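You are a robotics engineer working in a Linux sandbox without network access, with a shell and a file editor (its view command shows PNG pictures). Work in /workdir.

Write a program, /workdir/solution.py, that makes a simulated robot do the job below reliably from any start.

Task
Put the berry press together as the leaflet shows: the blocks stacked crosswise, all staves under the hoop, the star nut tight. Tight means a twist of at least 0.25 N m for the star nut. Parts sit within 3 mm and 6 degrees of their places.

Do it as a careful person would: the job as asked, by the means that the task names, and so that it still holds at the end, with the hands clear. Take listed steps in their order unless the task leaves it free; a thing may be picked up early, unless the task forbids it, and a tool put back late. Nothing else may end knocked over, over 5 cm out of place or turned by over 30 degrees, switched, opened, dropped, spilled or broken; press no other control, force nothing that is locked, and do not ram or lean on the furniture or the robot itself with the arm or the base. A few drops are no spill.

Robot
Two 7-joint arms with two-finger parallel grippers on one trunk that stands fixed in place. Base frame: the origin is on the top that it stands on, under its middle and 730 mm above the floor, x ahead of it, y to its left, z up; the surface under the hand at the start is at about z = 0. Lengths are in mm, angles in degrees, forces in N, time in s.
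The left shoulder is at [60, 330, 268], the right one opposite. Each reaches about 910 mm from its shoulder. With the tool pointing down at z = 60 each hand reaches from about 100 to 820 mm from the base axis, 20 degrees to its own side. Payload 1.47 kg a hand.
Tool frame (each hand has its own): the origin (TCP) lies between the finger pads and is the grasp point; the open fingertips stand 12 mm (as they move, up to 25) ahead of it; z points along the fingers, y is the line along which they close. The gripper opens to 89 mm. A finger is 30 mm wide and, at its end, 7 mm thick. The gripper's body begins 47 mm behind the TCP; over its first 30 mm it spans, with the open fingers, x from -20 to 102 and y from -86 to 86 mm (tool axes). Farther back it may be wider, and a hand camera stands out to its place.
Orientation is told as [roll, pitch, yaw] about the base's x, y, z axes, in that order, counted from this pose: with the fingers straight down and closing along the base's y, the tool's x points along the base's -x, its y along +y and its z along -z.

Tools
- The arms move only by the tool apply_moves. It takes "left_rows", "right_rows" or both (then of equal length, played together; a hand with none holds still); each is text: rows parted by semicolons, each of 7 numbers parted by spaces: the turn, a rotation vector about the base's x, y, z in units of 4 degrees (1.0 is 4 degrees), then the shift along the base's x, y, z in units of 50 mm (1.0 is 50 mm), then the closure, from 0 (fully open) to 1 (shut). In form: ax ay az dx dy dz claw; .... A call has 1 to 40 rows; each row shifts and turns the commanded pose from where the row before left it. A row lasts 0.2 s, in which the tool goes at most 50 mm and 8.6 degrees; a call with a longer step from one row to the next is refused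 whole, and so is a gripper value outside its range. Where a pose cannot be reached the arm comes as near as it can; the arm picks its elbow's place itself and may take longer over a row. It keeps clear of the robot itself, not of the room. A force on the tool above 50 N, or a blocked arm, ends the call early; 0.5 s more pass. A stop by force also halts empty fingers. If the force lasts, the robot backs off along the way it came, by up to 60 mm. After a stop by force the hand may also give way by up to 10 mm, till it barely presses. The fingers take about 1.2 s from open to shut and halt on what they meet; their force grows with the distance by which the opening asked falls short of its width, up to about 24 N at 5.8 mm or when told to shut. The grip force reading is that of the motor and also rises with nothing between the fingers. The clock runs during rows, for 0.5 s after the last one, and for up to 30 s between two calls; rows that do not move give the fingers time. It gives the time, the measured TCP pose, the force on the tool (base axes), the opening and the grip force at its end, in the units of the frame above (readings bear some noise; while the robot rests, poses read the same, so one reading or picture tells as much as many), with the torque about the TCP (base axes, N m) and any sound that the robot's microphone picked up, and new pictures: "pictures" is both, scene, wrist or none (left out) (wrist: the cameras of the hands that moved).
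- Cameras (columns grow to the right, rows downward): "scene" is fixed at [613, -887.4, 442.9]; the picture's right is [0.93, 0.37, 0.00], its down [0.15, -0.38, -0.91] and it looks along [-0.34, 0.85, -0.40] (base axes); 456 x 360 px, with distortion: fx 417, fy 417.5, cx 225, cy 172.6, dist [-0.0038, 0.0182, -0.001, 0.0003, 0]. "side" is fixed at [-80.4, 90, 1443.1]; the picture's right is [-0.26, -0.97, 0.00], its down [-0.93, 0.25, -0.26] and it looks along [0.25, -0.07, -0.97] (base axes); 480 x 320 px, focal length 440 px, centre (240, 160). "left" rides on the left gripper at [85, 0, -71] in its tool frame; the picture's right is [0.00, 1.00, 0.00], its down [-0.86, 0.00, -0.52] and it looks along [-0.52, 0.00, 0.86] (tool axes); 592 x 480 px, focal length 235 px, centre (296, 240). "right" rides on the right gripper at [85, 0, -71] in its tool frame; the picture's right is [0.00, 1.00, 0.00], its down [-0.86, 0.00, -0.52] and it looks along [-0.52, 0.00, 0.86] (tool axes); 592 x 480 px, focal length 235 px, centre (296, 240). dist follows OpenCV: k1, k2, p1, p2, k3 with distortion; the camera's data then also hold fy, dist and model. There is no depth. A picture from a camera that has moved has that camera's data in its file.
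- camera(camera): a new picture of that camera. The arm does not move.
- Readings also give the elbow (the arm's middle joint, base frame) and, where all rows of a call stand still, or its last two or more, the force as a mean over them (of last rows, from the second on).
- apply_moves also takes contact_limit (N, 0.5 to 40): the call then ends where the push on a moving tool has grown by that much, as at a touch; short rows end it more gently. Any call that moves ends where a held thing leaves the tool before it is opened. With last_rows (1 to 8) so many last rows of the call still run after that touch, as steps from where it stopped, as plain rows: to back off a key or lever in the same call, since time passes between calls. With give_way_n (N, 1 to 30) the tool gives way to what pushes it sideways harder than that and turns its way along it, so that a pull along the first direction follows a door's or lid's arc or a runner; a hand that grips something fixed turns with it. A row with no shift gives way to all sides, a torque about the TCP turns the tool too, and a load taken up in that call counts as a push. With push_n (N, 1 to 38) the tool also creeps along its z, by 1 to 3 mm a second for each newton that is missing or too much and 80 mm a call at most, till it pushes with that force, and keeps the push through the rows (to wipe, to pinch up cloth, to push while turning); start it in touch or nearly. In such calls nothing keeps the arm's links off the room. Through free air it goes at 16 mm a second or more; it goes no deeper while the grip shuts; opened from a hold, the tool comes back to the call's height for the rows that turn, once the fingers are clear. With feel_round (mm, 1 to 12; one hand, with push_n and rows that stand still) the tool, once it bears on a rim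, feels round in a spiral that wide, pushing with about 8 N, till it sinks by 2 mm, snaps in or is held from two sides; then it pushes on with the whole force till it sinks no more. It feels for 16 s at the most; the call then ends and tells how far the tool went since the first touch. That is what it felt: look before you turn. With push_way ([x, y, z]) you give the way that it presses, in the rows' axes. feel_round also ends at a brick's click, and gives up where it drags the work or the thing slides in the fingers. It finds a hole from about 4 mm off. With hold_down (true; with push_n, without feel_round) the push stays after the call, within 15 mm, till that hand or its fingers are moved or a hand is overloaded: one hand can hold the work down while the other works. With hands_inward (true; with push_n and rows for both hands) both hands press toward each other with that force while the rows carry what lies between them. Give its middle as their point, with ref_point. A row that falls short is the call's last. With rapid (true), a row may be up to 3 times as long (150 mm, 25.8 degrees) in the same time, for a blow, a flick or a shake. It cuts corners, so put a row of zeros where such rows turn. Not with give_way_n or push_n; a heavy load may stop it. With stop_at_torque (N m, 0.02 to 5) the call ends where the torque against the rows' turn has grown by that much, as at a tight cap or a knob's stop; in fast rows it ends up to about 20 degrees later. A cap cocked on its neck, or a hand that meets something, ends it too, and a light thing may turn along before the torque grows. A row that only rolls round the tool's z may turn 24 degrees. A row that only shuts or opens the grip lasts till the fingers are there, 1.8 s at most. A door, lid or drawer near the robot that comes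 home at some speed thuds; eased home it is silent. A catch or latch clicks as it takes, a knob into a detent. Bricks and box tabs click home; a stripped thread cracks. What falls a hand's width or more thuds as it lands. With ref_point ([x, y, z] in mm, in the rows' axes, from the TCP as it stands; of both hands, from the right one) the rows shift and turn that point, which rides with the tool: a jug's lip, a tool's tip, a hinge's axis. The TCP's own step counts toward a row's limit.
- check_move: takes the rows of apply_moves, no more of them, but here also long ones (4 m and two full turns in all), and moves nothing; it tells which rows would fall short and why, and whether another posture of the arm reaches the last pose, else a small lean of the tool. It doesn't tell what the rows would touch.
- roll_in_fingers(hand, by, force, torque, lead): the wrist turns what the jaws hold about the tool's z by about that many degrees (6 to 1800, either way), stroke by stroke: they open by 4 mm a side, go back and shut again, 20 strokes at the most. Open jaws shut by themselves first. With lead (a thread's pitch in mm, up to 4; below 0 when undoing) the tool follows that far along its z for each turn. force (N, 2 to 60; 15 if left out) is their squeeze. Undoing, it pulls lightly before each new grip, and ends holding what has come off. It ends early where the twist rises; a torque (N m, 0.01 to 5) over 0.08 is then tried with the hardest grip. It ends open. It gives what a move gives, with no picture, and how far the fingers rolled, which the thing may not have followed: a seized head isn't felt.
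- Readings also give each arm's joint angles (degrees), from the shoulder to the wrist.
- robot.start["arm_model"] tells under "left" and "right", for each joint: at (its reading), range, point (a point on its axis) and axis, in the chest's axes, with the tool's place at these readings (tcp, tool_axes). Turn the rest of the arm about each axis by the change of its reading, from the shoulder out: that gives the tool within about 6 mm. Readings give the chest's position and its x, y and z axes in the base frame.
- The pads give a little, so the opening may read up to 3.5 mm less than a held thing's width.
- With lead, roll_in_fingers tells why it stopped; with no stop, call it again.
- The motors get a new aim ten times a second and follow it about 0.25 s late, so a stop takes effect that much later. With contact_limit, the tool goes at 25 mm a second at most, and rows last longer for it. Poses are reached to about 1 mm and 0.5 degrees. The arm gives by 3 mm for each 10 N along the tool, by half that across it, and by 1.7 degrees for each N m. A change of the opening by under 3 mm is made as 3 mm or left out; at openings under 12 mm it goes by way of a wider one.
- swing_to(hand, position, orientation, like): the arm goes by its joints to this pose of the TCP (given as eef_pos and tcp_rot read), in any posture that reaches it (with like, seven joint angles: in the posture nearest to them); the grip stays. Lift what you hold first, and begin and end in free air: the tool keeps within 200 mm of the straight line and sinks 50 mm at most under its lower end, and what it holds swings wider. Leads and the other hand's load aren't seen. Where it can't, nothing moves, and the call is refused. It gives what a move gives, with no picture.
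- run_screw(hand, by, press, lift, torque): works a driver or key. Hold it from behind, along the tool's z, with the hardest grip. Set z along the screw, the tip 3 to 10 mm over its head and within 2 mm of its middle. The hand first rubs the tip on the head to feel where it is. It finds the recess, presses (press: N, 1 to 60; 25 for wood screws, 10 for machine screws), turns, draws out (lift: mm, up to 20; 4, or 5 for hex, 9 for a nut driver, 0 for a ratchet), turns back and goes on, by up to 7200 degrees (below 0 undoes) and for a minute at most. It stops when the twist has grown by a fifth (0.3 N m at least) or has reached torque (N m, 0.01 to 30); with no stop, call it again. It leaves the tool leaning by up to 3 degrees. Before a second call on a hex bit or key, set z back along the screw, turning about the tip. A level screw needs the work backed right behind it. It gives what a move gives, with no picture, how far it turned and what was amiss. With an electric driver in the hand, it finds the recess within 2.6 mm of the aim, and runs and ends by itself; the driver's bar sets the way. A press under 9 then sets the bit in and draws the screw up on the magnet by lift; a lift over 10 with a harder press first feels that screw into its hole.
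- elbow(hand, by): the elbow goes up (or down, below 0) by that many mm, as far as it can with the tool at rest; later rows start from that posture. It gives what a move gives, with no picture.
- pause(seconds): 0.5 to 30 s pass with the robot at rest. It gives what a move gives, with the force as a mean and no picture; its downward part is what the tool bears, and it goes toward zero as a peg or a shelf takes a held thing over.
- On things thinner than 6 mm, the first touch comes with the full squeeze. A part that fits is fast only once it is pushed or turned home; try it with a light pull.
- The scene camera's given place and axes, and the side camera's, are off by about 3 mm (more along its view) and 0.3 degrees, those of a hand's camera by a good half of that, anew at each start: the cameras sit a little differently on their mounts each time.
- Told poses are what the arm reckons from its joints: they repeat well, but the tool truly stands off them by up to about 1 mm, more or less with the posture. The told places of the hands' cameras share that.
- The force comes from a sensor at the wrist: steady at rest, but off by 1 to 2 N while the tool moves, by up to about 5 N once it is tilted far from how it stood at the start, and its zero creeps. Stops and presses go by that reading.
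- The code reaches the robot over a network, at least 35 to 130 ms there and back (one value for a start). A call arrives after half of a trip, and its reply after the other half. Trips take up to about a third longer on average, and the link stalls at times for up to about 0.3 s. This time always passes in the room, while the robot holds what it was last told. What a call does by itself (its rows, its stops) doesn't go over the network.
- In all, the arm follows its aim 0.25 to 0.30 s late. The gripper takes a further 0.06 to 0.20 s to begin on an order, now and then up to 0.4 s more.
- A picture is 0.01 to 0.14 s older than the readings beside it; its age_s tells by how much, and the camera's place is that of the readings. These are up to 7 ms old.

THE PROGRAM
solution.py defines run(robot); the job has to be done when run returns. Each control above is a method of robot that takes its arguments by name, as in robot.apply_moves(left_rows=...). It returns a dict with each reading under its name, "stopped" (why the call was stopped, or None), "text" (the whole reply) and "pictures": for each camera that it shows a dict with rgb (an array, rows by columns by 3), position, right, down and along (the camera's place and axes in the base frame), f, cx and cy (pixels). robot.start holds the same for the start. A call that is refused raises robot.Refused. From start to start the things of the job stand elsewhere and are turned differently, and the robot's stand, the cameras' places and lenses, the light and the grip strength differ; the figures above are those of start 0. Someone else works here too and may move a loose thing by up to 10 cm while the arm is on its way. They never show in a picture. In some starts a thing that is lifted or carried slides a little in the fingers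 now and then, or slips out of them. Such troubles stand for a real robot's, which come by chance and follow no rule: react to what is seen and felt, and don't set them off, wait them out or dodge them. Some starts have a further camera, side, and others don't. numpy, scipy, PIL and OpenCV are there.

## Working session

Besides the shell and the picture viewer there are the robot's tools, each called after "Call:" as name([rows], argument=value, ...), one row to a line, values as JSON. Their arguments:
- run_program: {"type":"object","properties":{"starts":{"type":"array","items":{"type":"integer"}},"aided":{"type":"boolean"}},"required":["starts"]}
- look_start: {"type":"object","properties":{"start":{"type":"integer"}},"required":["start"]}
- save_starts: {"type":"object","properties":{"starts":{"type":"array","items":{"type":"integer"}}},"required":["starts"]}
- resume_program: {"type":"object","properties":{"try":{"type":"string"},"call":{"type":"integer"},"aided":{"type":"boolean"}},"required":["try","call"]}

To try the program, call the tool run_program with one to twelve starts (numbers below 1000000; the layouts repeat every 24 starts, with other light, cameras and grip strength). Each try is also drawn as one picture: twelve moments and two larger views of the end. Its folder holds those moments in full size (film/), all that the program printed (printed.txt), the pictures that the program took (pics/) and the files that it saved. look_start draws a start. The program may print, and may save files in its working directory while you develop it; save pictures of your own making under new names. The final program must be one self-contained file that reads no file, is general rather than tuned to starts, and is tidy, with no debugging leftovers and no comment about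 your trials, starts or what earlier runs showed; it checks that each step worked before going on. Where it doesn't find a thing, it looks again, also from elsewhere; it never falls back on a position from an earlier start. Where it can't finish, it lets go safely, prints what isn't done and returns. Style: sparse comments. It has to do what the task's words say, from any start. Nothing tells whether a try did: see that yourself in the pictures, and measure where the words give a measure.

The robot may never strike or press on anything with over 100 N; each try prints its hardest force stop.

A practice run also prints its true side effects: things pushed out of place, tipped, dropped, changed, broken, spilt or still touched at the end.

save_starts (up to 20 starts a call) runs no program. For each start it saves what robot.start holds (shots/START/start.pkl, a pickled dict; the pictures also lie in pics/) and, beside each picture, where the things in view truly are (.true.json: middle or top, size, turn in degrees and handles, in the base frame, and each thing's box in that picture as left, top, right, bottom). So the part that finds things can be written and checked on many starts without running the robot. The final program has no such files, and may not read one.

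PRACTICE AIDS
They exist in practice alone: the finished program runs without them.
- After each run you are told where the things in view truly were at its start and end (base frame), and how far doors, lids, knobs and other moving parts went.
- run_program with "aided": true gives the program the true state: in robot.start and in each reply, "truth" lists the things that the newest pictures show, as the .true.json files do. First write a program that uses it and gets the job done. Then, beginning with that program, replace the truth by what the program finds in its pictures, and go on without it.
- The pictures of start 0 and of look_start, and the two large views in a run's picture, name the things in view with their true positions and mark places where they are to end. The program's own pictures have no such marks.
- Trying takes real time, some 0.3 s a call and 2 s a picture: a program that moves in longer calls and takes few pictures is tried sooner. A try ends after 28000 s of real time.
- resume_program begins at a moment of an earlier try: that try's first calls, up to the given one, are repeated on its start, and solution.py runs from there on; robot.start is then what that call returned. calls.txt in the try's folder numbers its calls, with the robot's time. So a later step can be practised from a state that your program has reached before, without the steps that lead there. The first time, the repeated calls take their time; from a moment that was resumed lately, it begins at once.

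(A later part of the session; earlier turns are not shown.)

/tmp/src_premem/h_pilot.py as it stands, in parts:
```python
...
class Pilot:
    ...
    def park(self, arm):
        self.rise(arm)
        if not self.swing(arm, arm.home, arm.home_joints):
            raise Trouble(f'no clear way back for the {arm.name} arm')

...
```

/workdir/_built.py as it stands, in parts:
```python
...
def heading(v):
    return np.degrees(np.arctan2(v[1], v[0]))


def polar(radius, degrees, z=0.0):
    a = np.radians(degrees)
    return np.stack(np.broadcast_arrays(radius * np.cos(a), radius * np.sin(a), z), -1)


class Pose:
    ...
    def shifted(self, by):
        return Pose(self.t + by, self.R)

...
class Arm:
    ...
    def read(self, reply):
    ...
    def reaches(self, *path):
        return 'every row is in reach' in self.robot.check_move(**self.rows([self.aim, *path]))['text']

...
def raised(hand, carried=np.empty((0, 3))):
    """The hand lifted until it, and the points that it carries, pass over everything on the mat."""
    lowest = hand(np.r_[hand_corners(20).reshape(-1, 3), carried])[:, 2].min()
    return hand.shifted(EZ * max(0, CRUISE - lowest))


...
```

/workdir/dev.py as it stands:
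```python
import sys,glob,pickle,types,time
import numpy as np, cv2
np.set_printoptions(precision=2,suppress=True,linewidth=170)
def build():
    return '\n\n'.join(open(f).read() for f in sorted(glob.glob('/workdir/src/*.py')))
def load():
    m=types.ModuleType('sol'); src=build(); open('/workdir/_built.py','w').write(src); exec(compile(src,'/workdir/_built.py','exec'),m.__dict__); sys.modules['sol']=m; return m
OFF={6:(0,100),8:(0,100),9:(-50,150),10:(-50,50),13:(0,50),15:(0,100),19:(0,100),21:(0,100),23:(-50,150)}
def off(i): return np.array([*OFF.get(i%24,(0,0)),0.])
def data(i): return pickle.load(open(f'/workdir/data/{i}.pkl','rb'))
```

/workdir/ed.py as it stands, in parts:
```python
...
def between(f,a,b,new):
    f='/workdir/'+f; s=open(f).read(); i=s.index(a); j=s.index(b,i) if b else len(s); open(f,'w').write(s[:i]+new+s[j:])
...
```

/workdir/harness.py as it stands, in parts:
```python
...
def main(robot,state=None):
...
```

```bash
cd /workdir && cat src/g_scene.py src/i_watch.py
```

```text
# ---------------------------------------------------------------- the scene

class Stage:
    """One step of the leaflet, with seats in the press's frame.

    A part is lined up at hover over its seat and let go no higher than drop. A guided one has to enter something.
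    """

    def __init__(self, name, shape, seats, hover, drop=2.5, guided=True):
        self.name, self.shape, self.seats = name, shape, seats
        self.hover, self.drop, self.guided = hover, drop, guided


class Goal(Pose):
    """Where a part is let go over its seat."""

    def __init__(self, pose, stage, seat):
        super().__init__(pose.t + stage.drop * EZ, pose.R)
        self.stage, self.seat = stage, seat


BLOCK_OFFSET = 21.0
SLOTS = [flat(*polar(SLOT_RADIUS, a, SLOT_FLOOR + 50), a + 90) for a in range(0, 360, 36)]
STAGES = [Stage('strainer', STRAINER, [flat(0, 0, SLOT_FLOOR)], 104, 4),
          Stage('half plates', PLATE, [flat(0, 0, 31.6, yaw) for yaw in (-90, 90)], 23, 10.3),
          Stage('lower blocks', BLOCK, [flat(0, y, 60.6) for y in both_ways(BLOCK_OFFSET)], 10, guided=False),
          Stage('upper blocks', BLOCK, [flat(x, 0, 86.6, 90) for x in both_ways(BLOCK_OFFSET)], 10, guided=False),
          Stage('thrust disc', DISC, [flat(0, 0, 99.6)], 32, 5),
          Stage('staves', STAVE, SLOTS, 21, 5),
          Stage('hoop', HOOP, [flat(0, 0, SLOT_FLOOR + 85)], 22, 5),
          Stage('star nut', NUT, [flat(0, 0, 109.6)], 22, 14.5)]
GOOD_FIT, ALLOWED_FIT = (2.2, 4.5), (3.5, 6.5)
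PARTS = (HOOP, STRAINER, DISC, PLATE, BLOCK, STAVE, NUT)


class Scene:
    def __init__(self):
        self.things = [Thing(STAND, Pose())]

    def all(self, shape):
        return [thing for thing in self.things if thing.shape is shape]

    def missing(self, shape):
        return shape.count - len(self.all(shape))

    @property
    def press(self):
        return self.all(PRESS)[0]

    @property
    def mat(self):
        return self.all(UNDERLAY)[0]

    @property
    def parts(self):
        return [thing for thing in self.things if thing.shape in PARTS]

    @property
    def progress(self):
        return sum(bool(thing.seat) for thing in self.things)

    def ground(self, points, inset=0.0):
        return MAT * (np.abs(self.mat.pose.local(points)[..., :2]) < MAT_HALF - inset).all(-1)

    def open_seats(self, stage):
        return [seat for seat in stage.seats if not any(thing.seat is seat for thing in self.things)]

    def undone(self):
        return [stage for stage in STAGES if self.open_seats(stage)]

    def goals(self, stage):
        return [Goal(self.press.pose @ seat @ spin, stage, seat)
                for seat in self.open_seats(stage) for spin in SPINS[stage.shape]]

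    def intruders(self, but=None):
        """The parts that lie in the press, but not in a seat; the topmost first."""
        inside = [thing for thing in self.parts
                  if not thing.seat and thing is not but and norm(self.press.pose.local(thing.skin)[:, :2]).min() < 82]
        return sorted(inside, key=lambda thing: -thing.middle[2])

    def exposed(self):
        """The parts in the press that lie open to view and can have been knocked out of place."""
        k, intruders = STAGES.index(self.undone()[0]), self.intruders()
        seats = STAGES[k].seats
        if STAGES[k - 1].shape in (BLOCK, STAVE) and not any(thing.shape is HOOP for thing in intruders):
            seats = seats + STAGES[k - 1].seats
        return [thing for thing in self.parts if thing.seat in seats] + intruders

    def assign_seats(self, press):
        """Counts an exposed part as seated if it lies in a seat, and the steps before are done."""
        former = {thing: thing.seat for thing in self.exposed()}
        for thing in former:
            thing.seat = None
        for stage in self.undone():
            for seat, thing in itertools.product(self.open_seats(stage), former):
                limits = ALLOWED_FIT if former[thing] is seat else GOOD_FIT
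                if thing.shape is stage.shape and np.less(misfit(thing, press @ seat), limits).all():
                    thing.seat = seat
            if self.open_seats(stage):
                return

    def shift_press(self, pose):
        pose = flat(*pose.t[:2], MAT, heading(pose.R[:, 0]))
        change, self.press.pose = pose @ self.press.pose.inv(), pose
        for thing in self.things:
            if thing.seat:
                thing.pose = change @ thing.pose
# ---------------------------------------------------------------- keeping watch

def station(x, y, pitch, yaw=0.0):
    R = hand_down(yaw, pitch)
    return Pose(vec(x, y, 330) - R @ CAMERA, R)


def stations(rows, ys, yaw):
    """A round of places to look from, there and back along the rows, on either side."""
    return [station(x, side * y, pitch, side * yaw) for side in (1, -1)
            for k, (x, pitch) in enumerate(rows) for y in ys[::(-1) ** k]]


ROUNDS = [stations(((240, 35), (400, 12), (520, 25)), (410, 270, 130), 0),
          stations(((200, 40), (330, 30), (480, 15)), (480, 340, 200, 50), -30),
          stations(((280, 50), (420, -10)), (450, 300, 150, 20), 35)]
CALIBRATING_SIGHTS = (330, 0, 20), (230, 5, 30), (240, 35, -50), (230, 20, -110), (230, 10, 110), (320, 20, -60)
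CHECKING_SIGHTS = (235, 25, -10), (235, 25, -90), (235, 25, -170), (235, -25, -90), (225, 0, -90)
TABLE = vec(-90, -600), vec(800, 600)
PRESS_FLOORS = 32, 43, 55, 81, 105, 125
CONVINCING_IN_PRESS = {STRAINER: 0.6, PLATE: 0.5, BLOCK: 0.42, STAVE: 0.45, NUT: 0.38}

SLID = vec(4, 4, 0.15, 0.01, 0.01, 4)
NUDGED = vec(2, 2, 0.4, 0.6, 0.6, 2)
ON_TIP = vec(0.3, 0.3, 2, 0.01, 0.01, 10)
STANDING = vec(3, 3, 0.6, 0.2, 0.2, 0.6)
LOOSE = vec(3, 3, 3, 4, 4, 4)
HELD = vec(0.6, 0.4, 0.5, 0.15, 0.2, 0.7)
SUNK = vec(0.6, 0.4, 2, 0.15, 0.3, 0.7)
TURNED = vec(1.2, 0.4, 2, 0.15, 2, 0.7)


def there(thing, doubt=1.0):
    return thing.score > doubt * (0.21 if thing.shape is NUT else 0.32)


class Watch:
    """Finds the things and keeps the scene up to date."""

    def __init__(self, arms, scene, pilot):
        self.arms, self.scene, self.pilot = arms, scene, pilot
        self.reported = set()

    def others(self, thing):
        return [other for other in self.scene.things if other is not thing]

    def tour(self, poses, arm=None):
        """Views from these poses, or from higher up where there is no room."""
        views = []
        for pose in poses:
            looker = arm or self.arms[int(pose.t[1] < 0)]
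            points = self.pilot.planner.space(looker).points
            lifted = (pose.shifted(lift * EZ) for lift in (0, 30, 60, 90))
            pose = next((pose for pose in lifted if hand_gap(points, pose, FULL_OPENING) > 20), None)
            if pose and self.pilot.visit(looker, raised(pose)):
                if looker.opening < FULL_OPENING - 5:
                    looker.grip(FULL_OPENING)
                if pose.t[2] < looker.aim.t[2] - 3:
                    looker.move(pose, contact_limit=8)
                views.append(looker.look())
        return views

    def round_press(self, arm, sights, height):
        """Views of the press, each from a distance, a slant and a bearing."""
        poses = []
        for distance, slant, bearing in sights:
            R = hand_down(bearing * arm.side, 23 - slant)
            eye = self.scene.press.pose(height * EZ) - distance * turn(EZ, bearing * arm.side) @ turn(EY, -slant) @ -EZ
            poses.append(Pose(eye - R @ CAMERA, R))
        return self.tour(poses, arm)

    def press_views(self, arm=None):
        arm = arm or self.arms[int(self.scene.press.pose.t[1] < 0)]
        return self.round_press(arm, CHECKING_SIGHTS, 85)

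    def survey(self):
        """Finds the press, calibrates the cameras on it, and finds the tall leaflet before going near it."""
        scene, views = self.scene, []
        outer = [pose for pose in ROUNDS[0] if pose(CAMERA)[0] > 450]
        for poses in ROUNDS:
            views += self.tour([pose for pose in poses if pose(CAMERA)[0] < 450])
            scene.things += self.find_press(Search(views, TABLE))
            if not scene.missing(PRESS):
                break
        else:
            raise Trouble('the press was not found')
        close = [view for arm in self.arms[::-1] for view in self.round_press(arm, CALIBRATING_SIGHTS, RING_TOP)]
        calibrate([scene.press], views + close, [], [LEVEL])
        self.search(Search(views, TABLE), [BOARD])
        for poses in [outer] + ROUNDS[1:]:
            views += self.tour(poses)
            self.search(Search(views, TABLE), [UNDERLAY])
            if not scene.missing(UNDERLAY):
                break
        else:
            raise Trouble('the mat was not found')
        for board in scene.all(BOARD):
            fit(board, views, spans=(12, 10, 8, 6, 4, 3, 2, 2))
        balance(views, scene.mat)
        found = self.search(self.over_table(views))
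        things = [thing for thing in scene.things if thing.shape is not STAND]
        scene.shift_press(scene.press.pose)
        scene.mat.pose.t[2] = 0
        spreads = [SLIDING if thing.shape in (PRESS, UNDERLAY) else ANY for thing in things]
        calibrate(things, views + close, scene.things, spreads)
        for thing in found:
            self.settle(thing, views)
        if not self.complete():
            self.find_missing(ROUNDS[1:], views=views)

    def find_press(self, search):
        """The press, turned so that its spout matches too."""
        found = search.find(PRESS, 1, self.scene.all(STAND))
        rivals = [Thing(PRESS, press.pose @ spin) for press in found for spin in spins(36)]
        for rival in rivals:
            fit(rival, search.views, (), LEVEL, (4, 3, 2))
        return sorted(rivals, key=lambda rival: rival.score)[-1:]

    def complete(self):
        return not any(self.scene.missing(shape) for shape in (RACK, BOARD, *PARTS))

    def over_table(self, views):
        middle = self.scene.mat.pose.t[:2]
        return Search(views, (middle - (400, 480), middle + (345, 480)))

    def search(self, search, shapes=(RACK, BOARD, *PARTS), hints=()):
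        """Adds the missing things that the search turns up."""
        scene, count = self.scene, len(self.scene.things)
        for shape in shapes:
            if scene.missing(shape) and len(search.views) > 2:
                scene.things += search.find(shape, scene.missing(shape), scene.things, hints)
        return scene.things[count:]

    def settle(self, thing, views):
        """Refines the pose, and lays the thing level if it looks so."""
        others = self.others(thing)
        fit(thing, views, others, LOOSE, (3, 2, 2))
        if thing.shape is BLOCK:
            polish(thing, views, others)
        sunk = (self.scene.ground(thing.skin, 4) - thing.skin[:, 2]).max()
        if sunk > 0.5:
            thing.pose = thing.pose.shifted(EZ * (sunk - 0.5))
            fit(thing, views, others, SLID, (3, 2, 2))
        righting = lying(thing.pose.R) @ thing.pose.R.T
        thing.level = False
        if norm(rotvec(righting)) < 6:
            rival = Thing(thing.shape, thing.pose.turned(righting, thing.middle))
            drop = rival.skin[:, 2].min() - self.scene.ground(rival.skin).max()
            rival.pose = rival.pose.shifted(-EZ * drop * (abs(drop) < 4))
            fit(rival, views, others, SLID, (3, 2, 2))
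            if rival.score > thing.score - (0.1 if thing.shape is NUT else 0.025):
                thing.pose, thing.score, thing.level = rival.pose, rival.score, True

    def gone(self, things, views, doubt=1.0):
        """Those of the things that these views should show, and don't."""
        gone = []
        for thing in things:
            near = [view for view in views if norm(view.pose.t - thing.middle) < 400]
            if near and not thing.seat and thing.shape not in (STAND, UNDERLAY, BOARD):
                probe = Thing(thing.shape, thing.pose)
                match = fit(probe, near, self.others(thing), NUDGED, (3, 2, 2))
                if match.coverage > 0.3 and not there(probe, doubt):
                    gone.append(thing)
        return gone

    def confirm(self, arm, view):
        """Makes sure that nothing under the hand has been moved."""
        if arm.load:
            view.mask(arm.load.skin)
        near = [thing for thing in self.scene.parts if norm((thing.middle - arm.pose.t)[:2]) < 200
                and thing is not arm.load and (thing, thing.moves) not in self.reported]
        gone = self.gone(near, [view], 0.7)
        if gone:
            self.reported.update((thing, thing.moves) for thing in gone)
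            raise Lost(gone)

    def refine(self, thing, views):
        """Refines the pose, also from a little nearer and farther, which looks much the same."""
        others, sideways = self.others(thing), np.cross(views[-1].tool.R[:, 1], EZ)
        rivals = [Thing(thing.shape, thing.pose.shifted(by * sideways)) for by in (0, -7, 7)]
        matches = [fit(rival, views, others, SLID if thing.level else NUDGED, (6, 5, 4, 3, 2, 2)) for rival in rivals]
        best = matches[np.argmax([max(0.45, rivals[0].score + 0.05), rivals[1].score, rivals[2].score])]
        thing.score = best.thing.score
        if there(thing):
            thing.pose = best.thing.pose
        elif best.coverage > 0.15:
            raise Lost([thing])

    def review(self, thing, views):
        """Refines the pose, also if the thing has tilted; false if it is not there."""
        others, rival = self.others(thing), Thing(thing.shape, thing.pose)
        fit(thing, views, others, SLID if thing.level else NUDGED, (5, 4, 3, 2, 2))
        fit(rival, views, others, ANY, (8, 8, 6, 4, 3, 2, 2))
        if rival.score > max(thing.score + 0.12, 0.45) and max(misfit(rival, thing.pose)) > 3.5:
            thing.pose, thing.score, thing.level = rival.pose, rival.score, False
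        return there(thing, 0.8)

    def refine_press(self, views):
        """The pose of the press as these views show it."""
        press = self.scene.press
        probe = Thing(PRESS, press.pose)
        fit(probe, views, self.others(press), STANDING, (5, 4, 3, 2, 2))
        if not there(probe):
            raise Lost([press])
        self.scene.shift_press(probe.pose)
        return probe.pose

    def follow_load(self, arm, view):
        """Finds how the load sits in the fingers, also after it has slid or turned between the pads."""
        thing, tool = arm.load, view.tool
        others, start, closing = self.others(thing), thing.pose, tool.R[:, 1]
        pads = tool(EZ * (reach(arm.opening) - 10))

        def held(pose, spread, spans):
            match = fit(Thing(thing.shape, pose), [view], others, spread, spans, tool.R)
            return match.thing, match.score_across(closing) + match.thing.score if len(match.index) >= 10 else np.nan

        best, firm = held(start, HELD, (6, 5, 4, 3, 2, 2))
        if firm < 0.9:
            downs, worth = (-EZ, -tool.R @ arm.taken.hand.R[2]), 0
            tilts = range(-52, 53, 4) if norm(np.cross(thing.middle - pads, EZ)) > 4 else range(-6, 7, 3)
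            for down, depth, tilt in itertools.product(downs[:1 + (angle(*downs) > 8)], range(0, 21, 3), tilts):
                pose = start.turned(turn(closing, tilt), pads).shifted(depth * down)
                rival, score = held(pose, TURNED if tilt else SUNK, (5, 3, 2))
                value = score - 0.25 * bool(tilt) - 0.15 * abs(tilt) / tilts.stop
                if score > (max(0.95, 1.75 * firm) if tilt else max(0.88, firm + 0.25)) and value > worth:
                    best, worth = rival, value
        thing.pose, thing.score = best.pose, best.score
        arm.hold = tool.inv() @ thing.pose

    def audit(self, views):
        """Looks in the press for missing parts, and checks those that lie open there."""
        scene, press = self.scene, self.refine_press(views)
        self.search_press(views, press)
        gone = [thing for thing in scene.exposed()
                if len(Match(thing, views, scene.things).index) > 60 and not self.review(thing, views)]
        if gone:
            scene.things = [thing for thing in scene.things if thing not in gone]
            self.search_press(views, press)
        scene.assign_seats(press)

    def search_press(self, views, press):
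        """Adds the missing parts that lie in the press; one that may as well lie in a seat is taken to."""
        stage, middle = self.scene.undone()[0], press.t[:2]
        if stage.shape is NUT and self.scene.missing(NUT):
            self.search_spindle(views, press)
        seated = [Thing(stage.shape, press @ seat) for seat in self.scene.open_seats(stage)]
        search = Search(views, (middle - 125, middle + 125), PRESS_FLOORS, CONVINCING_IN_PRESS)
        for thing in self.search(search, PARTS, seated):
            self.settle(thing, views)
        for thing, rival in itertools.product(self.scene.intruders(), seated):
            if thing.shape is rival.shape and np.less(misfit(thing, rival.pose), (8, 15)).all():
                fit(rival, views, self.others(thing), SLID)
                if rival.score > thing.score - 0.025:
                    thing.pose, thing.score, thing.level = rival.pose, rival.score, True

    def search_spindle(self, views, press):
        """Adds the nut if it sits on the tip of the spindle."""
        rivals = [Thing(NUT, press @ flat(0, 0, NUT_ON_TIP, yaw)) for yaw in range(0, 60, 15)]
        for rival in rivals:
            fit(rival, views, self.scene.things, ON_TIP)
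        nut = max(rivals, key=lambda rival: rival.score)
        if there(nut, 1.15):
            nut.level = True
            self.scene.things.append(nut)

    def find_missing(self, rounds, places=(), views=()):
        """Looks for what has moved or is missing, from one round of places after the other.

        Things at the given places, and in later rounds all poor matches, have to prove themselves anew.
        """
        scene, views, doubted = self.scene, list(views), []
        for k, poses in enumerate(rounds):
            views += self.tour(poses)
            gone = self.gone(scene.things, views)
            for press in self.find_press(Search(views, TABLE)) if scene.press in gone else ():
                scene.shift_press(press.pose)
            doubted += [thing for thing in scene.parts if not thing.seat and thing not in scene.intruders()
                        and (thing.score < 0.6 if k else any(norm(place - thing.middle) < 60 for place in places))]
            scene.things = [thing for thing in scene.things if thing not in gone + doubted or thing.shape is PRESS]
            for thing in self.search(self.over_table(views), hints=doubted + gone):
                self.settle(thing, views)
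                thing.moves = max((old.moves for old in doubted if norm(old.middle - thing.middle) < 40), default=0)
            by_press = any(norm((place - scene.press.pose.t)[:2]) < 170 for place in places)
            if not k and (by_press or not self.complete()):
                self.audit(self.press_views())
            if self.complete():
                return
```

```bash
cd /workdir && ./lg 047 69 2>/dev/null | head -5; cat lg; grep -n '' runs/047_start69/log.txt | awk '$2>=186 && $2<=232' | cut -c1-230 | head -90; ls runs/047_start69
```

```text
#!/bin/bash
# lg run from to [all]
f=runs/$1/log.txt
if [ -n "$4" ]; then awk -v a=$2 -v b=$3 '$1>=a && $1<=b' $f | cut -c1-200; else awk -v a=${2:-0} -v b=${3:-99999} '$1>=a && $1<=b' $f | grep -v '^.\{15\}       \.' | grep -v "press moved\|CHECK [lr][ei][fg]" | cut -c1-200; fi
167: 187   310  466    load block (339.0 44.9 184.8) y0.1 t0.3 sc0.50 in hand (-0.3 -0.0 -0.4) (-0.0 -0.0 0.1) 
168: 187   310  466    press moved (1.7 1.1 0.0) 0.21 (340.8 25.9 8.1 0.0 -0.0 -0.2)
169: 188   316  471       . apply r (340.6 53.5 91.2) (-0.4 -30.0 -90.2) F (0.1 0.0 -0.5) op 74.0 j7 -23 
170: 189   316  472    load block (340.5 46.0 78.9) y-0.7 t0.2 sc0.48 in hand (0.1 0.0 -0.0) (-0.0 0.0 0.4) 
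171: 189   316  472    press moved (0.0 -0.1 0.0) 0.07 (340.8 25.8 8.3 0.2 -0.1 -0.3)
172: 190   316  472       . apply r (340.5 53.4 91.2) (-0.4 -30.0 -89.7) F (0.1 0.0 -0.6) op 74.0 j7 -24 
173: 191   319  477       . apply r (340.4 53.4 81.5) (-0.5 -30.0 -89.7) F (0.0 -0.2 0.4) op 74.0 j7 -23 stopped in row 11 (right hand): TOUCH
174: 191   319  477   LOWER  calls 1 height 0.3 side (0.0 0.0)
175: 192   320  479       . apply r (340.7 54.4 83.5) (-0.4 -30.0 -89.7) F (0.1 0.0 -0.6) op 74.0 j7 -23 
176: 193   322  482       . apply r (340.8 54.5 81.6) (-0.5 -30.0 -89.7) F (0.0 -0.1 0.4) op 74.0 j7 -23 stopped in row 5 (right hand): TOUCH
177: 193   322  482   TRIM 2 (-0.5 -0.7 0.3) (-0.1 0.4 0.4)
178: 194   323  484       . apply r (340.8 54.5 81.5) (-0.5 -30.0 -89.7) F (0.1 0.0 -0.2) op 86.0 j7 -23 
179: 195   325  486       . apply r (341.0 54.9 131.8) (-0.5 -30.0 -89.7) F (0.0 0.0 -0.3) op 86.0 j7 -25 
180: 196   325  486    refine block (341.3 47.7 68.9) y0.0 t0.2 sc0.41L moved (0.6 0.7 0.0) 0.3  True
181: 196   325  486    press moved (0.1 0.2 0.0) 0.06 (340.9 26.0 8.1 0.2 -0.1 -0.2)
182: 196   325  486   CHECK block (341.3 47.7 68.9) y0.0 t0.2 sc0.41L seated (0.9 0.3)  
183: 196   325  489 PLAN lower blocks 2.9s block (154.4 288.1 11.0) y94.5 t90.0 sc0.71L left ASIDE to (235.0 384.5 21.3) gap 3.3 18.6 cost 34.1 1.5 6.3 w 74 op 89.0 86 tilt 45 45
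184: 197   330  492       . apply r (341.4 55.3 197.5) (-0.5 -30.0 -89.7) F (0.0 -0.2 -0.5) op 86.0 j7 -26 
185: 198   332  493       . swing r (269.8 -469.6 349.9) (0.0 0.0 80.0) F (0.2 -0.1 -0.1) op 86.0 j7 66 
186: 199   333  494       . apply l (270.2 469.5 350.4) (0.0 0.2 -80.1) F (0.5 0.0 0.1) op 88.7 j7 66 
187: 200   339  497       . swing l (168.7 289.0 196.2) (0.0 44.9 4.7) F (0.8 -0.1 0.2) op 88.7 j7 -170 
188: 203   344  501       . apply l (168.2 289.0 75.0) (0.1 44.9 4.8) F (0.7 -0.2 0.2) op 88.7 j7 -174 
189: 204   344  501    refine block (154.2 288.1 11.0) y93.6 t90.0 sc0.68L moved (-0.1 -0.0 -0.0) 0.9  
190: 205   349  504       . apply l (168.3 288.7 24.4) (0.1 45.0 3.8) F (0.6 -0.2 0.2) op 88.7 j7 -141 
191: 206   351  505       . apply l (168.6 288.8 24.6) (0.1 45.0 3.8) F (0.7 0.0 0.4) op 74.0 j7 -141 
192: 207   352  506       . apply l (168.8 288.8 32.6) (0.1 45.0 3.8) F (0.7 0.0 -0.3) op 74.0 j7 -142 
193: 207   352  506 TROUBLE the left hand did not get through
194: 208   353  507       . apply l (168.9 288.8 32.5) (0.1 45.0 3.8) F (0.7 0.0 -0.2) op 74.0 j7 -142 
195: 208   353  507   REPLAN put 2
196: 209   354  508       . apply l (168.9 288.8 32.5) (0.1 45.0 3.8) F (0.8 0.0 -0.2) op 74.0 j7 -142 
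197: 209   354  508 TROUBLE the left hand did not get through
198: 210   354  509       . apply l (168.9 288.8 32.5) (0.1 45.0 3.8) F (0.7 0.0 -0.3) op 74.0 j7 -142 
199: 210   354  509   REPLAN put 2
200: 211   355  510       . apply l (168.9 288.8 32.5) (0.1 45.0 3.8) F (0.6 0.0 -0.2) op 74.0 j7 -142 
201: 211   355  510 TROUBLE the left hand did not get through
202: 212   356  511       . apply l (168.9 288.8 32.5) (0.1 45.0 3.8) F (0.7 0.1 -0.3) op 74.0 j7 -142 
203: 212   356  511   REPLAN put 2
204: 213   357  512       . apply l (168.9 288.8 32.5) (0.1 45.0 3.8) F (0.8 0.0 -0.2) op 74.0 j7 -142 
205: 213   357  512 TROUBLE the left hand did not get through
206: 214   358  512       . apply l (168.9 288.8 32.5) (0.1 45.0 3.8) F (0.7 0.0 -0.3) op 74.0 j7 -142 
207: 214   358  512   REPLAN put 0
208: 215   359  513       . apply l (168.9 288.8 32.5) (0.1 45.0 3.8) F (0.8 0.0 -0.3) op 74.0 j7 -142 
209: 215   359  513 TROUBLE the left hand did not get through
210: 216   360  514       . apply l (168.9 288.8 32.5) (0.1 45.0 3.8) F (0.8 0.1 -0.3) op 74.0 j7 -142 
211: 216   360  514   REPLAN put 0
212: 217   361  515       . apply l (168.9 288.8 32.5) (0.1 45.0 3.8) F (0.7 0.0 -0.3) op 74.0 j7 -142 
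213: 217   361  515 TROUBLE the left hand did not get through
214: 218   362  516       . apply l (168.9 288.8 32.5) (0.1 45.0 3.8) F (0.7 -0.1 -0.3) op 74.0 j7 -142 
215: 218   362  516   REPLAN put 0
216: 219   362  517       . apply l (168.9 288.8 32.5) (0.1 45.0 3.8) F (0.7 0.0 -0.3) op 74.0 j7 -142 
217: 219   362  517 TROUBLE the left hand did not get through
218: 220   363  518       . apply l (168.9 288.8 32.5) (0.1 45.0 3.8) F (0.8 0.0 -0.2) op 74.0 j7 -142 
219: 220   363  518   REPLAN put 0
220: 221   364  519       . apply l (168.9 288.8 32.5) (0.1 45.0 3.8) F (0.7 0.0 -0.3) op 74.0 j7 -142 
221: 221   364  519 TROUBLE the left hand did not get through
222: 222   365  520       . apply l (168.9 288.8 32.5) (0.1 45.0 3.8) F (0.8 0.0 -0.3) op 74.0 j7 -142 
223: 222   365  520   REPLAN put 0
224: 223   366  521       . apply l (168.9 288.8 32.5) (0.1 45.0 3.8) F (0.8 0.0 -0.3) op 74.0 j7 -142 
225: 223   366  521 TROUBLE the left hand did not get through
226: 224   367  521       . apply l (168.9 288.8 32.5) (0.1 45.0 3.8) F (0.7 0.2 -0.2) op 74.0 j7 -142 
227: 224   367  521   REPLAN put 0
228: 225   368  522       . apply l (168.9 288.8 32.5) (0.1 45.0 3.8) F (0.7 0.1 -0.2) op 74.0 j7 -142 
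229: 225   368  522 TROUBLE the left hand did not get through
230: 226   369  523       . apply l (168.9 288.8 32.5) (0.1 45.0 3.8) F (0.7 0.0 -0.3) op 74.0 j7 -142 
231: 226   369  523   REPLAN put 0
232: 227   370  524       . apply l (168.9 288.8 32.5) (0.1 45.0 3.8) F (0.7 0.0 -0.2) op 74.0 j7 -142 
233: 227   370  524 TROUBLE the left hand did not get through
234: 228   371  525       . apply l (168.9 288.8 32.5) (0.1 45.0 3.8) F (0.7 0.0 -0.2) op 74.0 j7 -142 
235: 228   371  525   REPLAN put 0
236: 229   372  526       . apply l (168.9 288.8 32.5) (0.1 45.0 3.8) F (0.7 0.0 -0.2) op 74.0 j7 -142 
237: 229   372  526 TROUBLE the left hand did not get through
238: 230   372  527       . apply l (168.9 288.8 32.5) (0.1 45.0 3.8) F (0.7 -0.1 -0.1) op 74.0 j7 -142 
239: 230   372  527 ABORT 4 seated, best 4
240: 230   372  527 END undone ['lower blocks', 'upper blocks', 'thrust disc', 'staves', 'hoop', 'star nut'] robot time 306
aim.txt
built.py
calls.txt
film
film.png
log.txt
ov
pics
printed.txt
solution.py
```

```bash
cd /workdir && sed -n 196,206p runs/047_start69/calls.txt | cut -c1-300; cat > solution.py <<'EOF'
import numpy as np
def run(robot):
    s=robot.start
    print(s['text'][:900])
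    print(s.get('left_joint angles'), s.get('left_elbow'))
    for name,row in (('up','0 0 0 0 0 1 1'),('up_out','0 0 0 0.3 -0.1 1 1'),('back','0 0 0 0.7 0 0.7 1'),('out','0 0 0 0.4 0 0 1'),('up3','0 0 0 0 0 3 1')):
        r=robot.check_move(left_rows=row); print(name, r['text'][:500])
    r=robot.apply_moves(left_rows=';'.join(['0 0 0 0 0 0.12 1']*6)); print(r['text'][:900])
    for by in (20,-20,-20):
        try:
            r=robot.elbow(hand='left',by=by); print('elbow',by,r['stopped'],r['left_joint angles'],r['left_elbow'],r['left_eef_pos'])
        except robot.Refused as e: print('refused',e)
        r=robot.check_move(left_rows='0 0 0 0 0 3 1'); print(r['text'][:300])
EOF
```

```text
196 338.7 s check_move
197 338.7 s camera
198 344.2 s apply_moves
199 344.3 s camera
200 349.0 s apply_moves
201 350.9 s apply_moves
202 351.9 s apply_moves
203 352.8 s apply_moves
204 353.7 s apply_moves
205 354.5 s apply_moves
206 355.4 s apply_moves
```

Call:
resume_program(try="047_start69", call=202)

```text
start 69: the program ran to its end; ended at 355 s after 12 calls; force stops 0; side effects: press block is still touched; picture: runs/048_start69/film.png
truly, at the start (base frame, mm): round strainer middle [362.0, 223.0, 18.0], turned 104.0 degrees; half pressing plate middle [391.0, 360.0, 16.0], turned -90.0 degrees; half pressing plate middle [295.0, 415.0, 16.0], turned -121.0 degrees; press block middle [154.0, 288.0, 11.0], turned 95.0 degrees; press block middle [169.0, 158.0, 19.0], turned 113.0 degrees; press block middle [171.0, -207.0, 20.0], turned 155.0 degrees; press block middle [161.0, -292.0, 18.0], turned 141.0 degrees; red thrust disc middle [390.0, -145.0, 13.0], turned -90.0 degrees; basket stave middle [465.0, 95.0, 58.0], turned -116.0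 degrees; basket stave middle [556.0, 72.0, 6.0], turned -20.0 degrees; basket stave middle [484.0, 442.0, 58.0], turned -166.0 degrees; basket stave middle [384.0, 441.0, 58.0], turned -36.0 degrees; basket stave middle [496.0, 266.0, 58.0], turned -78.0 degrees; basket stave middle [474.0, 10.0, 58.0], turned 21.0 degrees; basket stave middle [485.0, -34.0, 58.0], turned 128.0 degrees; basket stave middle [506.0, -207.0, 58.0], turned 33.0 degrees
truly, at the end (base frame, mm): round strainer middle [340.0, 24.0, 46.0], turned 90.0 degrees; half pressing plate middle [365.0, 27.0, 48.0], turned -88.0 degrees; half pressing plate middle [312.0, 26.0, 48.0], turned 90.0 degrees; press block middle [154.0, 288.0, 19.0], turned 95.0 degrees; press block middle [169.0, 158.0, 19.0], turned 113.0 degrees; press block middle [341.0, 47.0, 69.0], turned -180.0 degrees; press block middle [161.0, -292.0, 18.0], turned 141.0 degrees; red thrust disc middle [390.0, -145.0, 13.0], turned -90.0 degrees; basket stave middle [465.0, 95.0, 58.0], turned -116.0 degrees; basket stave middle [556.0, 72.0, 6.0], turned -20.0 degrees; basket stave middle [484.0, 442.0, 58.0], turned -166.0 degrees; basket stave middle [384.0, 441.0, 58.0], turned -36.0 degrees; basket stave middle [496.0, 266.0, 58.0], turned -78.0 degrees; basket stave middle [474.0, 10.0, 58.0], turned 21.0 degrees; basket stave middle [485.0, -34.0, 58.0], turned 128.0 degrees; basket stave middle [506.0, -207.0, 58.0], turned 33.0 degrees
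 [-33.7, -44.0, 0.1, 133.4, -0.1, 90.5, 66.3]
right_elbow: [-78.0, -238.0, 515.0]
left joints allow a turn about the tool's z of: [60.0, 0.0]
chest position: [0.2, -0.1, 268.1]
chest axes: [[1.0, 0.0, 0.0], [0.0, 1.0, 0.0], [0.0, 0.0, 1.0]]
[90.4, -38.7, -95.8, 160.7, -30.0, 70.7, -141.8] [113.1, 517.0, 493.0]
up left hand would fall short: row 1 (row 1: the arm would meet the robot's body; short by 50.0 mm and 0.0 degrees; no clear posture reaches the last pose from here; it does with the tool turned by [7.0, 11.0, -7.0] degrees about the base axes)
up_out every row is in reach
back every row is in reach
out every row is in reach
up3 left hand would fall short: row 1 (row 1: the arm would meet the robot's body; short by 150.0 mm and 0.0 degrees; another posture of the arm reaches the last pose)
time: 351.5
left_eef_pos: [168.4, 289.0, 32.7]
left_tcp_rot: [-0.1, 45.0, 3.5]
left_wrist_force: [0.7, -0.2, -0.2]
left_ft_torque: [0.01, 0.06, -0.03]
left_opening: 74.5
left_grasp_force: 26.9
left_joint angles: [90.4, -38.7, -95.8, 160.7, -30.0, 70.7, -141.8]
left_elbow: [113.8, 517.0, 493.1]
left hand out of reach, approached as far as the arm can: row 1 (row 1: the arm would meet the robot's body; short by 6.0 mm and 0.0 degrees)
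right_eef_pos: [270.3, -469.9, 349.9]
right_tcp_rot: [-0.1, 0.2, 80.1]
right_wrist_force: [0.2, 0.0, -0.1]
right_ft_torque: [0.0, 0.02, 0.0]
right_opening: 86.0
right_grasp_force: 0.1
right_joint angles: [-33.7, -44.0, 0.1, 133.4, -0.1, 90.5, 66.3]
right_elbow: [-78.0, -238.0, 515.0]
left joints allow a turn about the tool's z of: [60.0, 0.0]
chest position: [0.2, -0.1, 268.1]
chest axes: [[1.0, 0.0, 0.0], [0.0, 1.0, 0.0], [0.0, 0.0, 1.0]]
elbow 20 None [91.0, -32.4, -94.8, 161.3, -24.7, 67.8, -146.8] [115.0, 489.9, 512.9] [168.2, 289.1, 32.7]
left hand would fall short: row 1 (row 1: the arm would meet the robot's body; short by 150.0 mm and 0.0 degrees; another posture of the arm reaches the last pose)
elbow -20 None [90.5, -38.6, -95.8, 160.7, -29.9, 70.6, -141.8] [113.9, 516.0, 494.1] [168.4, 288.6, 32.7]
left hand would fall short: row 1 (row 1: the arm would meet the robot's body; short by 150.0 mm and 0.0 degrees; another posture of the arm reaches the last pose)
elbow -20 None [89.7, -44.6, -96.6, 160.1, -34.5, 73.7, -137.4] [111.0, 540.0, 472.0] [168.4, 288.6, 32.8]
left hand would fall short: row 1 (row 1: the arm would meet the robot's body; short by 150.0 mm and 0.0 degrees; another posture of the arm reaches the last pose)
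```

```bash
cd /workdir && cp -r src /tmp/src_ctx11 && python - <<'EOF'
from ed import *
between(H,"    @staticmethod\n    def rise(arm):","    def park(self, arm):",'''    @staticmethod
    def rise(arm):
        """Lifts the hand over everything on the mat; aslant where the arm cannot go straight up."""
        top = raised(arm.aim, arm.carried)
        height = top.t[2] - arm.aim.t[2]
        if height <= 8:
            return
        if not arm.reaches(top):
            outward = heading(top.t - arm.chain.points[0])
            for (by, lift), bearing in itertools.product(((12, 50), (25, 50), (30, 25), (55, 35)), (0, 60, -60, 180)):
                aside = polar(by, outward + bearing)
                path = arm.aim.shifted(aside + EZ * min(lift, height)), top.shifted(aside)
                if arm.reaches(*path):
                    return arm.go(*path, pace=(8, 25), contact_limit=10)
        arm.go(top)

''')
EOF
sed -n 1,35p src/h_pilot.py; cat ed.py; ls runs/047_start69/ov/*.state | tail -3
```

```text
# ---------------------------------------------------------------- getting about

class Pilot:
    """Takes one arm at a time through free air, while the other waits out of the way."""

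    DETOURS = vec((0, 0, 0), (0, 0, 50), (0, 0, 110), (-70, 0, 50), (70, 0, 50), (-70, 0, 130), (0, 0, 180))

    def __init__(self, planner):
        self.planner = planner

    @staticmethod
    def rise(arm):
        """Lifts the hand over everything on the mat; aslant where the arm cannot go straight up."""
        top = raised(arm.aim, arm.carried)
        height = top.t[2] - arm.aim.t[2]
        if height <= 8:
            return
        if not arm.reaches(top):
            outward = heading(top.t - arm.chain.points[0])
            for (by, lift), bearing in itertools.product(((12, 50), (25, 50), (30, 25), (55, 35)), (0, 60, -60, 180)):
                aside = polar(by, outward + bearing)
                path = arm.aim.shifted(aside + EZ * min(lift, height)), top.shifted(aside)
                if arm.reaches(*path):
                    return arm.go(*path, pace=(8, 25), contact_limit=10)
        arm.go(top)

    def park(self, arm):
        self.rise(arm)
        if not self.swing(arm, arm.home, arm.home_joints):
            raise Trouble(f'no clear way back for the {arm.name} arm')

    def make_way(self, arm):
        for other in self.planner.arms:
            if other is not arm:
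                self.park(other)
def sub(f,a,b,c=1):
    f='/workdir/'+f; s=open(f).read(); assert s.count(a)>=1,(f,a); open(f,'w').write(s.replace(a,b,c))
def between(f,a,b,new):
    f='/workdir/'+f; s=open(f).read(); i=s.index(a); j=s.index(b,i) if b else len(s); open(f,'w').write(s[:i]+new+s[j:])
A,B,C,D,E,F,G,H,I,J=['src/'+n+'.py' for n in 'a_base b_arm c_shapes d_vision e_search f_plan g_scene h_pilot i_watch j_job'.split()]
runs/047_start69/ov/0163_plan.state
runs/047_start69/ov/0174_plan.state
runs/047_start69/ov/0196_plan.state
```

```bash
cd /workdir && sed -n 189,193p runs/047_start69/calls.txt; cat > solution.py <<'EOF'
exec(open('/workdir/harness.py').read())
ST['limit']=12; ST['back']=4; ST['upto']=7
def run(robot): main(robot,state='/workdir/runs/047_start69/ov/0196_plan.state')
EOF
```

```text
189 322.9 s apply_moves
190 324.9 s apply_moves
191 324.9 s camera
192 329.7 s apply_moves
193 332.4 s swing_to
```

Call:
resume_program(try="047_start69", call=191)

```text
start 69: the program ran to its end; ended at 672 s after 223 calls; force stops 0; side effects: none; picture: runs/049_start69/film.png
truly, at the start (base frame, mm): round strainer middle [362.0, 223.0, 18.0], turned 104.0 degrees; half pressing plate middle [391.0, 360.0, 16.0], turned -90.0 degrees; half pressing plate middle [295.0, 415.0, 16.0], turned -121.0 degrees; press block middle [154.0, 288.0, 11.0], turned 95.0 degrees; press block middle [169.0, 158.0, 19.0], turned 113.0 degrees; press block middle [171.0, -207.0, 20.0], turned 155.0 degrees; press block middle [161.0, -292.0, 18.0], turned 141.0 degrees; red thrust disc middle [390.0, -145.0, 13.0], turned -90.0 degrees; basket stave middle [465.0, 95.0, 58.0], turned -116.0 degrees; basket stave middle [556.0, 72.0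, 6.0], turned -20.0 degrees; basket stave middle [484.0, 442.0, 58.0], turned -166.0 degrees; basket stave middle [384.0, 441.0, 58.0], turned -36.0 degrees; basket stave middle [496.0, 266.0, 58.0], turned -78.0 degrees; basket stave middle [474.0, 10.0, 58.0], turned 21.0 degrees; basket stave middle [485.0, -34.0, 58.0], turned 128.0 degrees; basket stave middle [506.0, -207.0, 58.0], turned 33.0 degrees
truly, at the end (base frame, mm): round strainer middle [340.0, 24.0, 46.0], turned 90.0 degrees; half pressing plate middle [366.0, 27.0, 48.0], turned -88.0 degrees; half pressing plate middle [312.0, 26.0, 48.0], turned 90.0 degrees; press block middle [360.0, 25.0, 95.0], turned -90.0 degrees; press block middle [341.0, 5.0, 69.0], turned 180.0 degrees; press block middle [341.0, 47.0, 69.0], turned -180.0 degrees; press block middle [320.0, 25.0, 95.0], turned 90.0 degrees; red thrust disc middle [390.0, -145.0, 13.0], turned -90.0 degrees; basket stave middle [465.0, 95.0, 58.0], turned -116.0 degrees; basket stave middle [556.0, 72.0, 6.0], turned -20.0 degrees; basket stave middle [484.0, 442.0, 58.0], turned -166.0 degrees; basket stave middle [384.0, 441.0, 58.0], turned -36.0 degrees; basket stave middle [496.0, 266.0, 58.0], turned -78.0 degrees; basket stave middle [474.0, 10.0, 58.0], turned 21.0 degrees; basket stave middle [485.0, -34.0, 58.0], turned 128.0 degrees; basket stave middle [506.0, -207.0, 58.0], turned 33.0 degrees
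ABORT 7 seated, best 7
```

```bash
cd /workdir && ./lg 049_start69 196 260 all | cut -c1-190; ./lg 049_start69 260 500 | grep -v 'refine\|load ' | cut -c1-190
```

```text
 196     0  236 PLAN lower blocks 2.9s block (154.4 288.1 11.0) y94.5 t90.0 sc0.71L left ASIDE to (225.0 384.5 21.3) gap 3.3 10.2 cost 34.2 1.5 6.9 w 74 op 89.0 86 tilt 45 45
 198   328  238       . apply r (341.6 54.5 197.5) (-0.4 -30.0 -89.7) F (0.1 0.0 -0.6) op 86.0 j7 -26 
 199   331  239       . swing r (269.9 -470.4 350.1) (-0.1 -0.2 79.8) F (0.2 0.1 0.0) op 86.0 j7 66 
 200   332  240       . apply l (270.2 470.2 350.2) (0.1 -0.2 -80.1) F (0.6 0.1 0.0) op 88.7 j7 66 
 201   337  243       . swing l (168.7 288.6 196.0) (0.0 44.9 4.6) F (0.7 0.1 0.1) op 88.7 j7 -170 
 204   343  246       . apply l (167.8 288.8 75.0) (0.1 44.9 4.7) F (0.6 -0.1 0.2) op 88.7 j7 -174 
 205   343  247    refine block (154.2 288.4 11.0) y93.4 t90.0 sc0.69L moved (-0.2 0.3 -0.0) 1.1  
 206   346  249       . apply l (167.8 289.2 24.6) (-0.2 45.0 3.2) F (0.7 -0.1 0.2) op 88.7 j7 -168 
 207   348  250       . apply l (168.0 289.3 24.7) (-0.1 45.0 3.3) F (0.6 -0.1 1.2) op 74.5 j7 -168 
 208   349  252       . apply l (168.4 289.2 32.7) (-0.1 45.0 3.3) F (0.3 -0.2 -0.1) op 74.5 j7 -168 
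 208   349  252 TROUBLE the left hand did not get through
 209   350  252       . apply l (168.5 289.2 32.7) (-0.1 45.0 3.3) F (0.4 -0.1 -0.2) op 74.5 j7 -168 
 209   350  252   REPLAN put 2
 210   350  253    CHECK left hand would fall short: row 1 (row 1: the arm would meet the robot's body; short by 164.0 mm and 0.0 degrees; another posture of the arm reaches the last pose)
 212   351  254       . apply l (169.8 288.8 38.4) (-0.1 45.0 3.3) F (0.8 0.0 0.0) op 74.0 j7 -168 stopped in row 2 (left hand): TOUCH
 212   351  254 TROUBLE the left hand did not get through
 213   352  255       . apply l (169.6 288.7 38.3) (-0.1 45.0 3.3) F (0.7 -0.1 0.0) op 74.0 j7 -168 
 213   352  255   REPLAN put 2
 215   354  257       . apply l (169.4 288.9 195.6) (0.0 45.0 3.3) F (0.8 0.1 -0.4) op 74.0 j7 -145 
 216   357  260       . swing l (270.6 325.9 260.5) (42.9 -0.2 137.3) F (0.6 0.0 -0.1) op 74.0 j7 -57 
 217   360  262       . swing l (225.3 397.8 198.7) (0.0 -44.8 -90.2) F (0.8 -0.1 -0.2) op 74.0 j7 28 
 219   360  264    load block (225.2 380.4 188.1) y-0.8 t32.2 sc0.60L in hand (-5.0 -0.1 0.2) (0.2 -32.4 0.9) 
 220   368  271       . apply l (225.7 393.5 51.5) (0.1 -12.6 -89.2) F (0.3 0.2 -0.2) op 74.0 j7 39 
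 221   368  272    load block (225.8 384.5 33.2) y-0.3 t0.4 sc0.54L in hand (0.1 0.0 0.1) (-0.0 0.0 0.3) 
 222   368  273       . apply l (225.5 393.4 51.3) (-0.4 -12.4 -89.1) F (0.4 0.1 -0.3) op 74.0 j7 39 
 223   371  277       . apply l (225.2 394.1 40.6) (-0.5 -12.5 -88.6) F (0.3 0.2 1.0) op 74.0 j7 40 stopped in row 11 (left hand): TOUCH
 224   372  280       . apply l (225.1 394.1 40.6) (-0.5 -12.5 -88.6) F (0.5 0.0 0.6) op 74.0 j7 40 stopped in row 2 (left hand): TOUCH
 224   372  280   LOWER  calls 2 height 1.0 side (0.0 0.0)
 225   374  282       . apply l (225.1 394.1 40.6) (-0.5 -12.5 -88.6) F (0.5 0.1 0.2) op 86.9 j7 40 
 226   375  283       . apply l (225.6 393.4 90.8) (-0.4 -12.4 -88.6) F (0.6 0.1 0.3) op 86.9 j7 44 
 227   375  283    refine block (224.4 383.7 21.3) y1.0 t0.0 sc0.73L moved (-0.7 -1.4 0.0) 1.0  True
 227   375  283   CHECK block (224.4 383.7 21.3) y1.0 t0.0 sc0.73L aside   
 227   375  288 PLAN lower blocks 4.5s block (168.8 157.7 17.8) y112.7 t13.3 sc0.79 left ASIDE to (224.9 194.5 21.1) gap 10.4 30.0 cost 6.5 3.3 4.0 w 22 op 44 34 tilt 27 30
 229   381  291       . apply l (225.4 393.3 196.0) (-0.4 -12.4 -88.6) F (0.6 0.0 -0.1) op 86.9 j7 47 
 230   383  292       . apply l (225.5 393.3 195.9) (-0.5 -12.5 -88.6) F (0.6 0.1 -0.1) op 44.0 j7 47 
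 231   386  294       . swing l (163.9 129.7 210.9) (-13.4 -24.4 119.3) F (0.8 0.1 0.2) op 44.0 j7 11 
 234   392  298       . apply l (164.0 129.8 91.4) (-13.4 -24.4 119.4) F (0.7 0.0 0.4) op 44.0 j7 14 
 235   392  299    refine block (168.0 157.7 18.2) y112.9 t13.5 sc0.71 moved (-0.8 0.0 0.4) 0.4  
 236   395  301       . apply l (172.5 134.4 43.1) (-13.7 -24.1 119.6) F (0.8 -0.1 0.1) op 44.0 j7 15 
 237   396  304       . apply l (173.3 134.1 43.1) (-13.8 -24.1 119.8) F (0.9 0.1 0.3) op 21.9 j7 15 
 238   399  307       . apply l (162.6 129.7 211.8) (-13.8 -24.0 119.8) F (0.3 -0.4 -0.3) op 21.9 j7 11 
 239   401  309       . swing l (250.8 194.1 204.2) (-0.2 -29.9 -179.8) F (0.5 0.0 -0.2) op 21.9 j7 20 
 241   401  310    load block (224.9 194.2 181.3) y-179.8 t0.2 sc0.31 in hand (-0.1 -0.0 -0.2) (-0.0 -0.0 -0.1) 
 242   402  311       . apply l (251.0 193.8 185.4) (-0.2 -29.9 -180.0) F (0.7 -0.1 0.1) op 0.0 j7 20 stopped in row 1 (left hand): the held thing left the tool
 242   402  311    SOUND ['thud']
 242   402  311 TROUBLE the block has met something too early
 243   403  311       . apply l (251.0 193.8 185.7) (-0.2 -29.9 -180.0) F (0.7 -0.1 0.2) op 0.0 j7 20 
 243   403  311 FIND ([array([225.15, 193.95, 162.83]), array([225.15, 193.95, 162.83])],) 0
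 245   404  312       . apply l (250.8 193.8 196.1) (-0.2 -29.8 -180.0) F (0.8 0.0 0.1) op 0.0 j7 20 
 247   410  316       . apply l (269.5 410.2 221.6) (-0.5 35.1 -0.4) F (0.5 0.0 -0.1) op 0.0 j7 -172 
 248   412  317       . apply l (269.7 410.2 221.5) (-0.4 35.1 -0.4) F (0.5 -0.1 0.0) op 88.7 j7 -172 
 251   414  319       . apply l (269.5 270.2 221.3) (-0.4 35.1 -0.4) F (0.5 0.1 0.1) op 88.7 j7 -156 
 254   416  320       . apply l (268.8 129.9 221.3) (-0.2 35.1 -0.4) F (0.5 0.1 0.0) op 88.7 j7 -149 
 257   417  322       . apply l (468.6 131.0 241.2) (0.1 12.4 0.0) F (0.4 0.2 0.0) op 88.7 j7 -161 
 260   420  324       . apply l (468.7 269.5 241.6) (0.0 12.2 0.0) F (0.5 -0.1 0.1) op 88.7 j7 -172 
 302   456  365 SURVEY  ['(-0.5 -1.6 0.3 -1.2 1.2 -0.6)', '(-1.6 -1.8 -1.8 0.8 -0.7 1.5)'] missing []
 302   456  365      block (225.6 193.7 20.7) y-179.8 t0.0 sc0.78L 
 302   456  367 PLAN lower blocks 2.0s block (225.6 193.7 20.7) y-179.8 t0.0 sc0.78L right final to (340.8 5.0 71.1) gap 14.6 4.1 cost 0.9 1.5 4.3 w 74 op 89.0 86 tilt 0 0
 318   501  406   LOWER  calls 1 height -0.1 side (0.0 0.0)
 318   501  406   TRIM 0 (0.6 0.3 -0.1) (0.6 0.3 -0.1)
 321   504  410   CHECK block (341.8 5.8 69.2) y-0.0 t0.1 sc0.39L seated (1.4 0.1)  
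 321   504  412 PLAN upper blocks 2.1s block (224.4 383.7 21.3) y1.0 t0.0 sc0.73L left ASIDE to (225.0 384.5 21.3) gap 28.6 30.0 cost 4.1 0.0 4.1 w 22 op 44 34 tilt 29 30
 340   539  446   LOWER  calls 2 height -0.1 side (0.0 0.0)
 343   542  450   CHECK block (225.1 384.7 21.3) y179.2 t0.0 sc0.53L aside   
 343   542  451 PLAN upper blocks 1.2s block (225.1 384.7 21.3) y179.2 t0.0 sc0.53L left final to (361.9 25.9 97.1) gap 7.4 6.2 cost 14.4 1.5 4.3 w 74 op 89.0 86 tilt 29 30
 360   570  482   LOWER  calls 1 height 0.3 side (0.0 0.0)
 360   570  482   TRIM 0 (0.5 -0.1 0.3) (0.5 -0.1 0.3)
 363   573  486   CHECK block (360.7 24.1 95.2) y-90.0 t0.2 sc0.63L seated (0.7 0.2)  
 363   573  487 PLAN upper blocks 1.1s block (161.1 -292.7 17.6) y141.1 t6.8 sc0.71 right ASIDE to (224.9 194.5 21.1) gap 7.3 10.6 cost 18.8 3.3 7.5 w 22 op 44 34 tilt 39 45
 369   581  491 TROUBLE the block is out of reach this way
 369   581  493 PLAN upper blocks 2.0s block (161.1 -292.7 17.6) y141.1 t6.8 sc0.71 right ASIDE to (224.9 194.5 21.1) gap 7.3 24.6 cost 22.8 3.3 5.6 w 22 op 44 34 tilt 39 45
 373   590  499 TROUBLE the block is out of reach this way
 373   590  500 PLAN upper blocks 1.1s block (161.1 -292.7 17.6) y-38.9 t6.8 sc0.71 right ASIDE to (224.9 194.5 21.1) gap 6.7 10.5 cost 25.9 1.5 7.0 w 74 op 89.0 81 tilt 41 45
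 384   615  522    REFUSED swing_to it found no way there; nothing moved
 385   615  523    REFUSED swing_to it found no way there; nothing moved
 394   635  547   LOWER  calls 2 height 1.3 side (0.0 0.0)
 397   638  551   CHECK block (226.1 194.5 21.1) y90.3 t0.0 sc0.61L aside   
 397   638  551 PLAN upper blocks 0.2s block (226.1 194.5 21.1) y90.3 t0.0 sc0.61L right final to (318.5 24.4 97.1) gap 30.0 12.9 cost 1.2 0.0 0.9 w 74 op 89.0 86 tilt 0 0
 416   669  580   LOWER  calls 1 height -0.4 side (0.0 0.0)
 416   669  580   TRIM 0 (0.4 0.4 -0.4) (0.4 0.4 -0.4)
 419   672  584   CHECK block (321.4 24.7 95.4) y-90.4 t0.2 sc0.46L seated (1.2 0.5)  
 419   672  584 ABORT 7 seated, best 7
 419   672  584 END undone ['thrust disc', 'staves', 'hoop', 'star nut'] robot time 315
```

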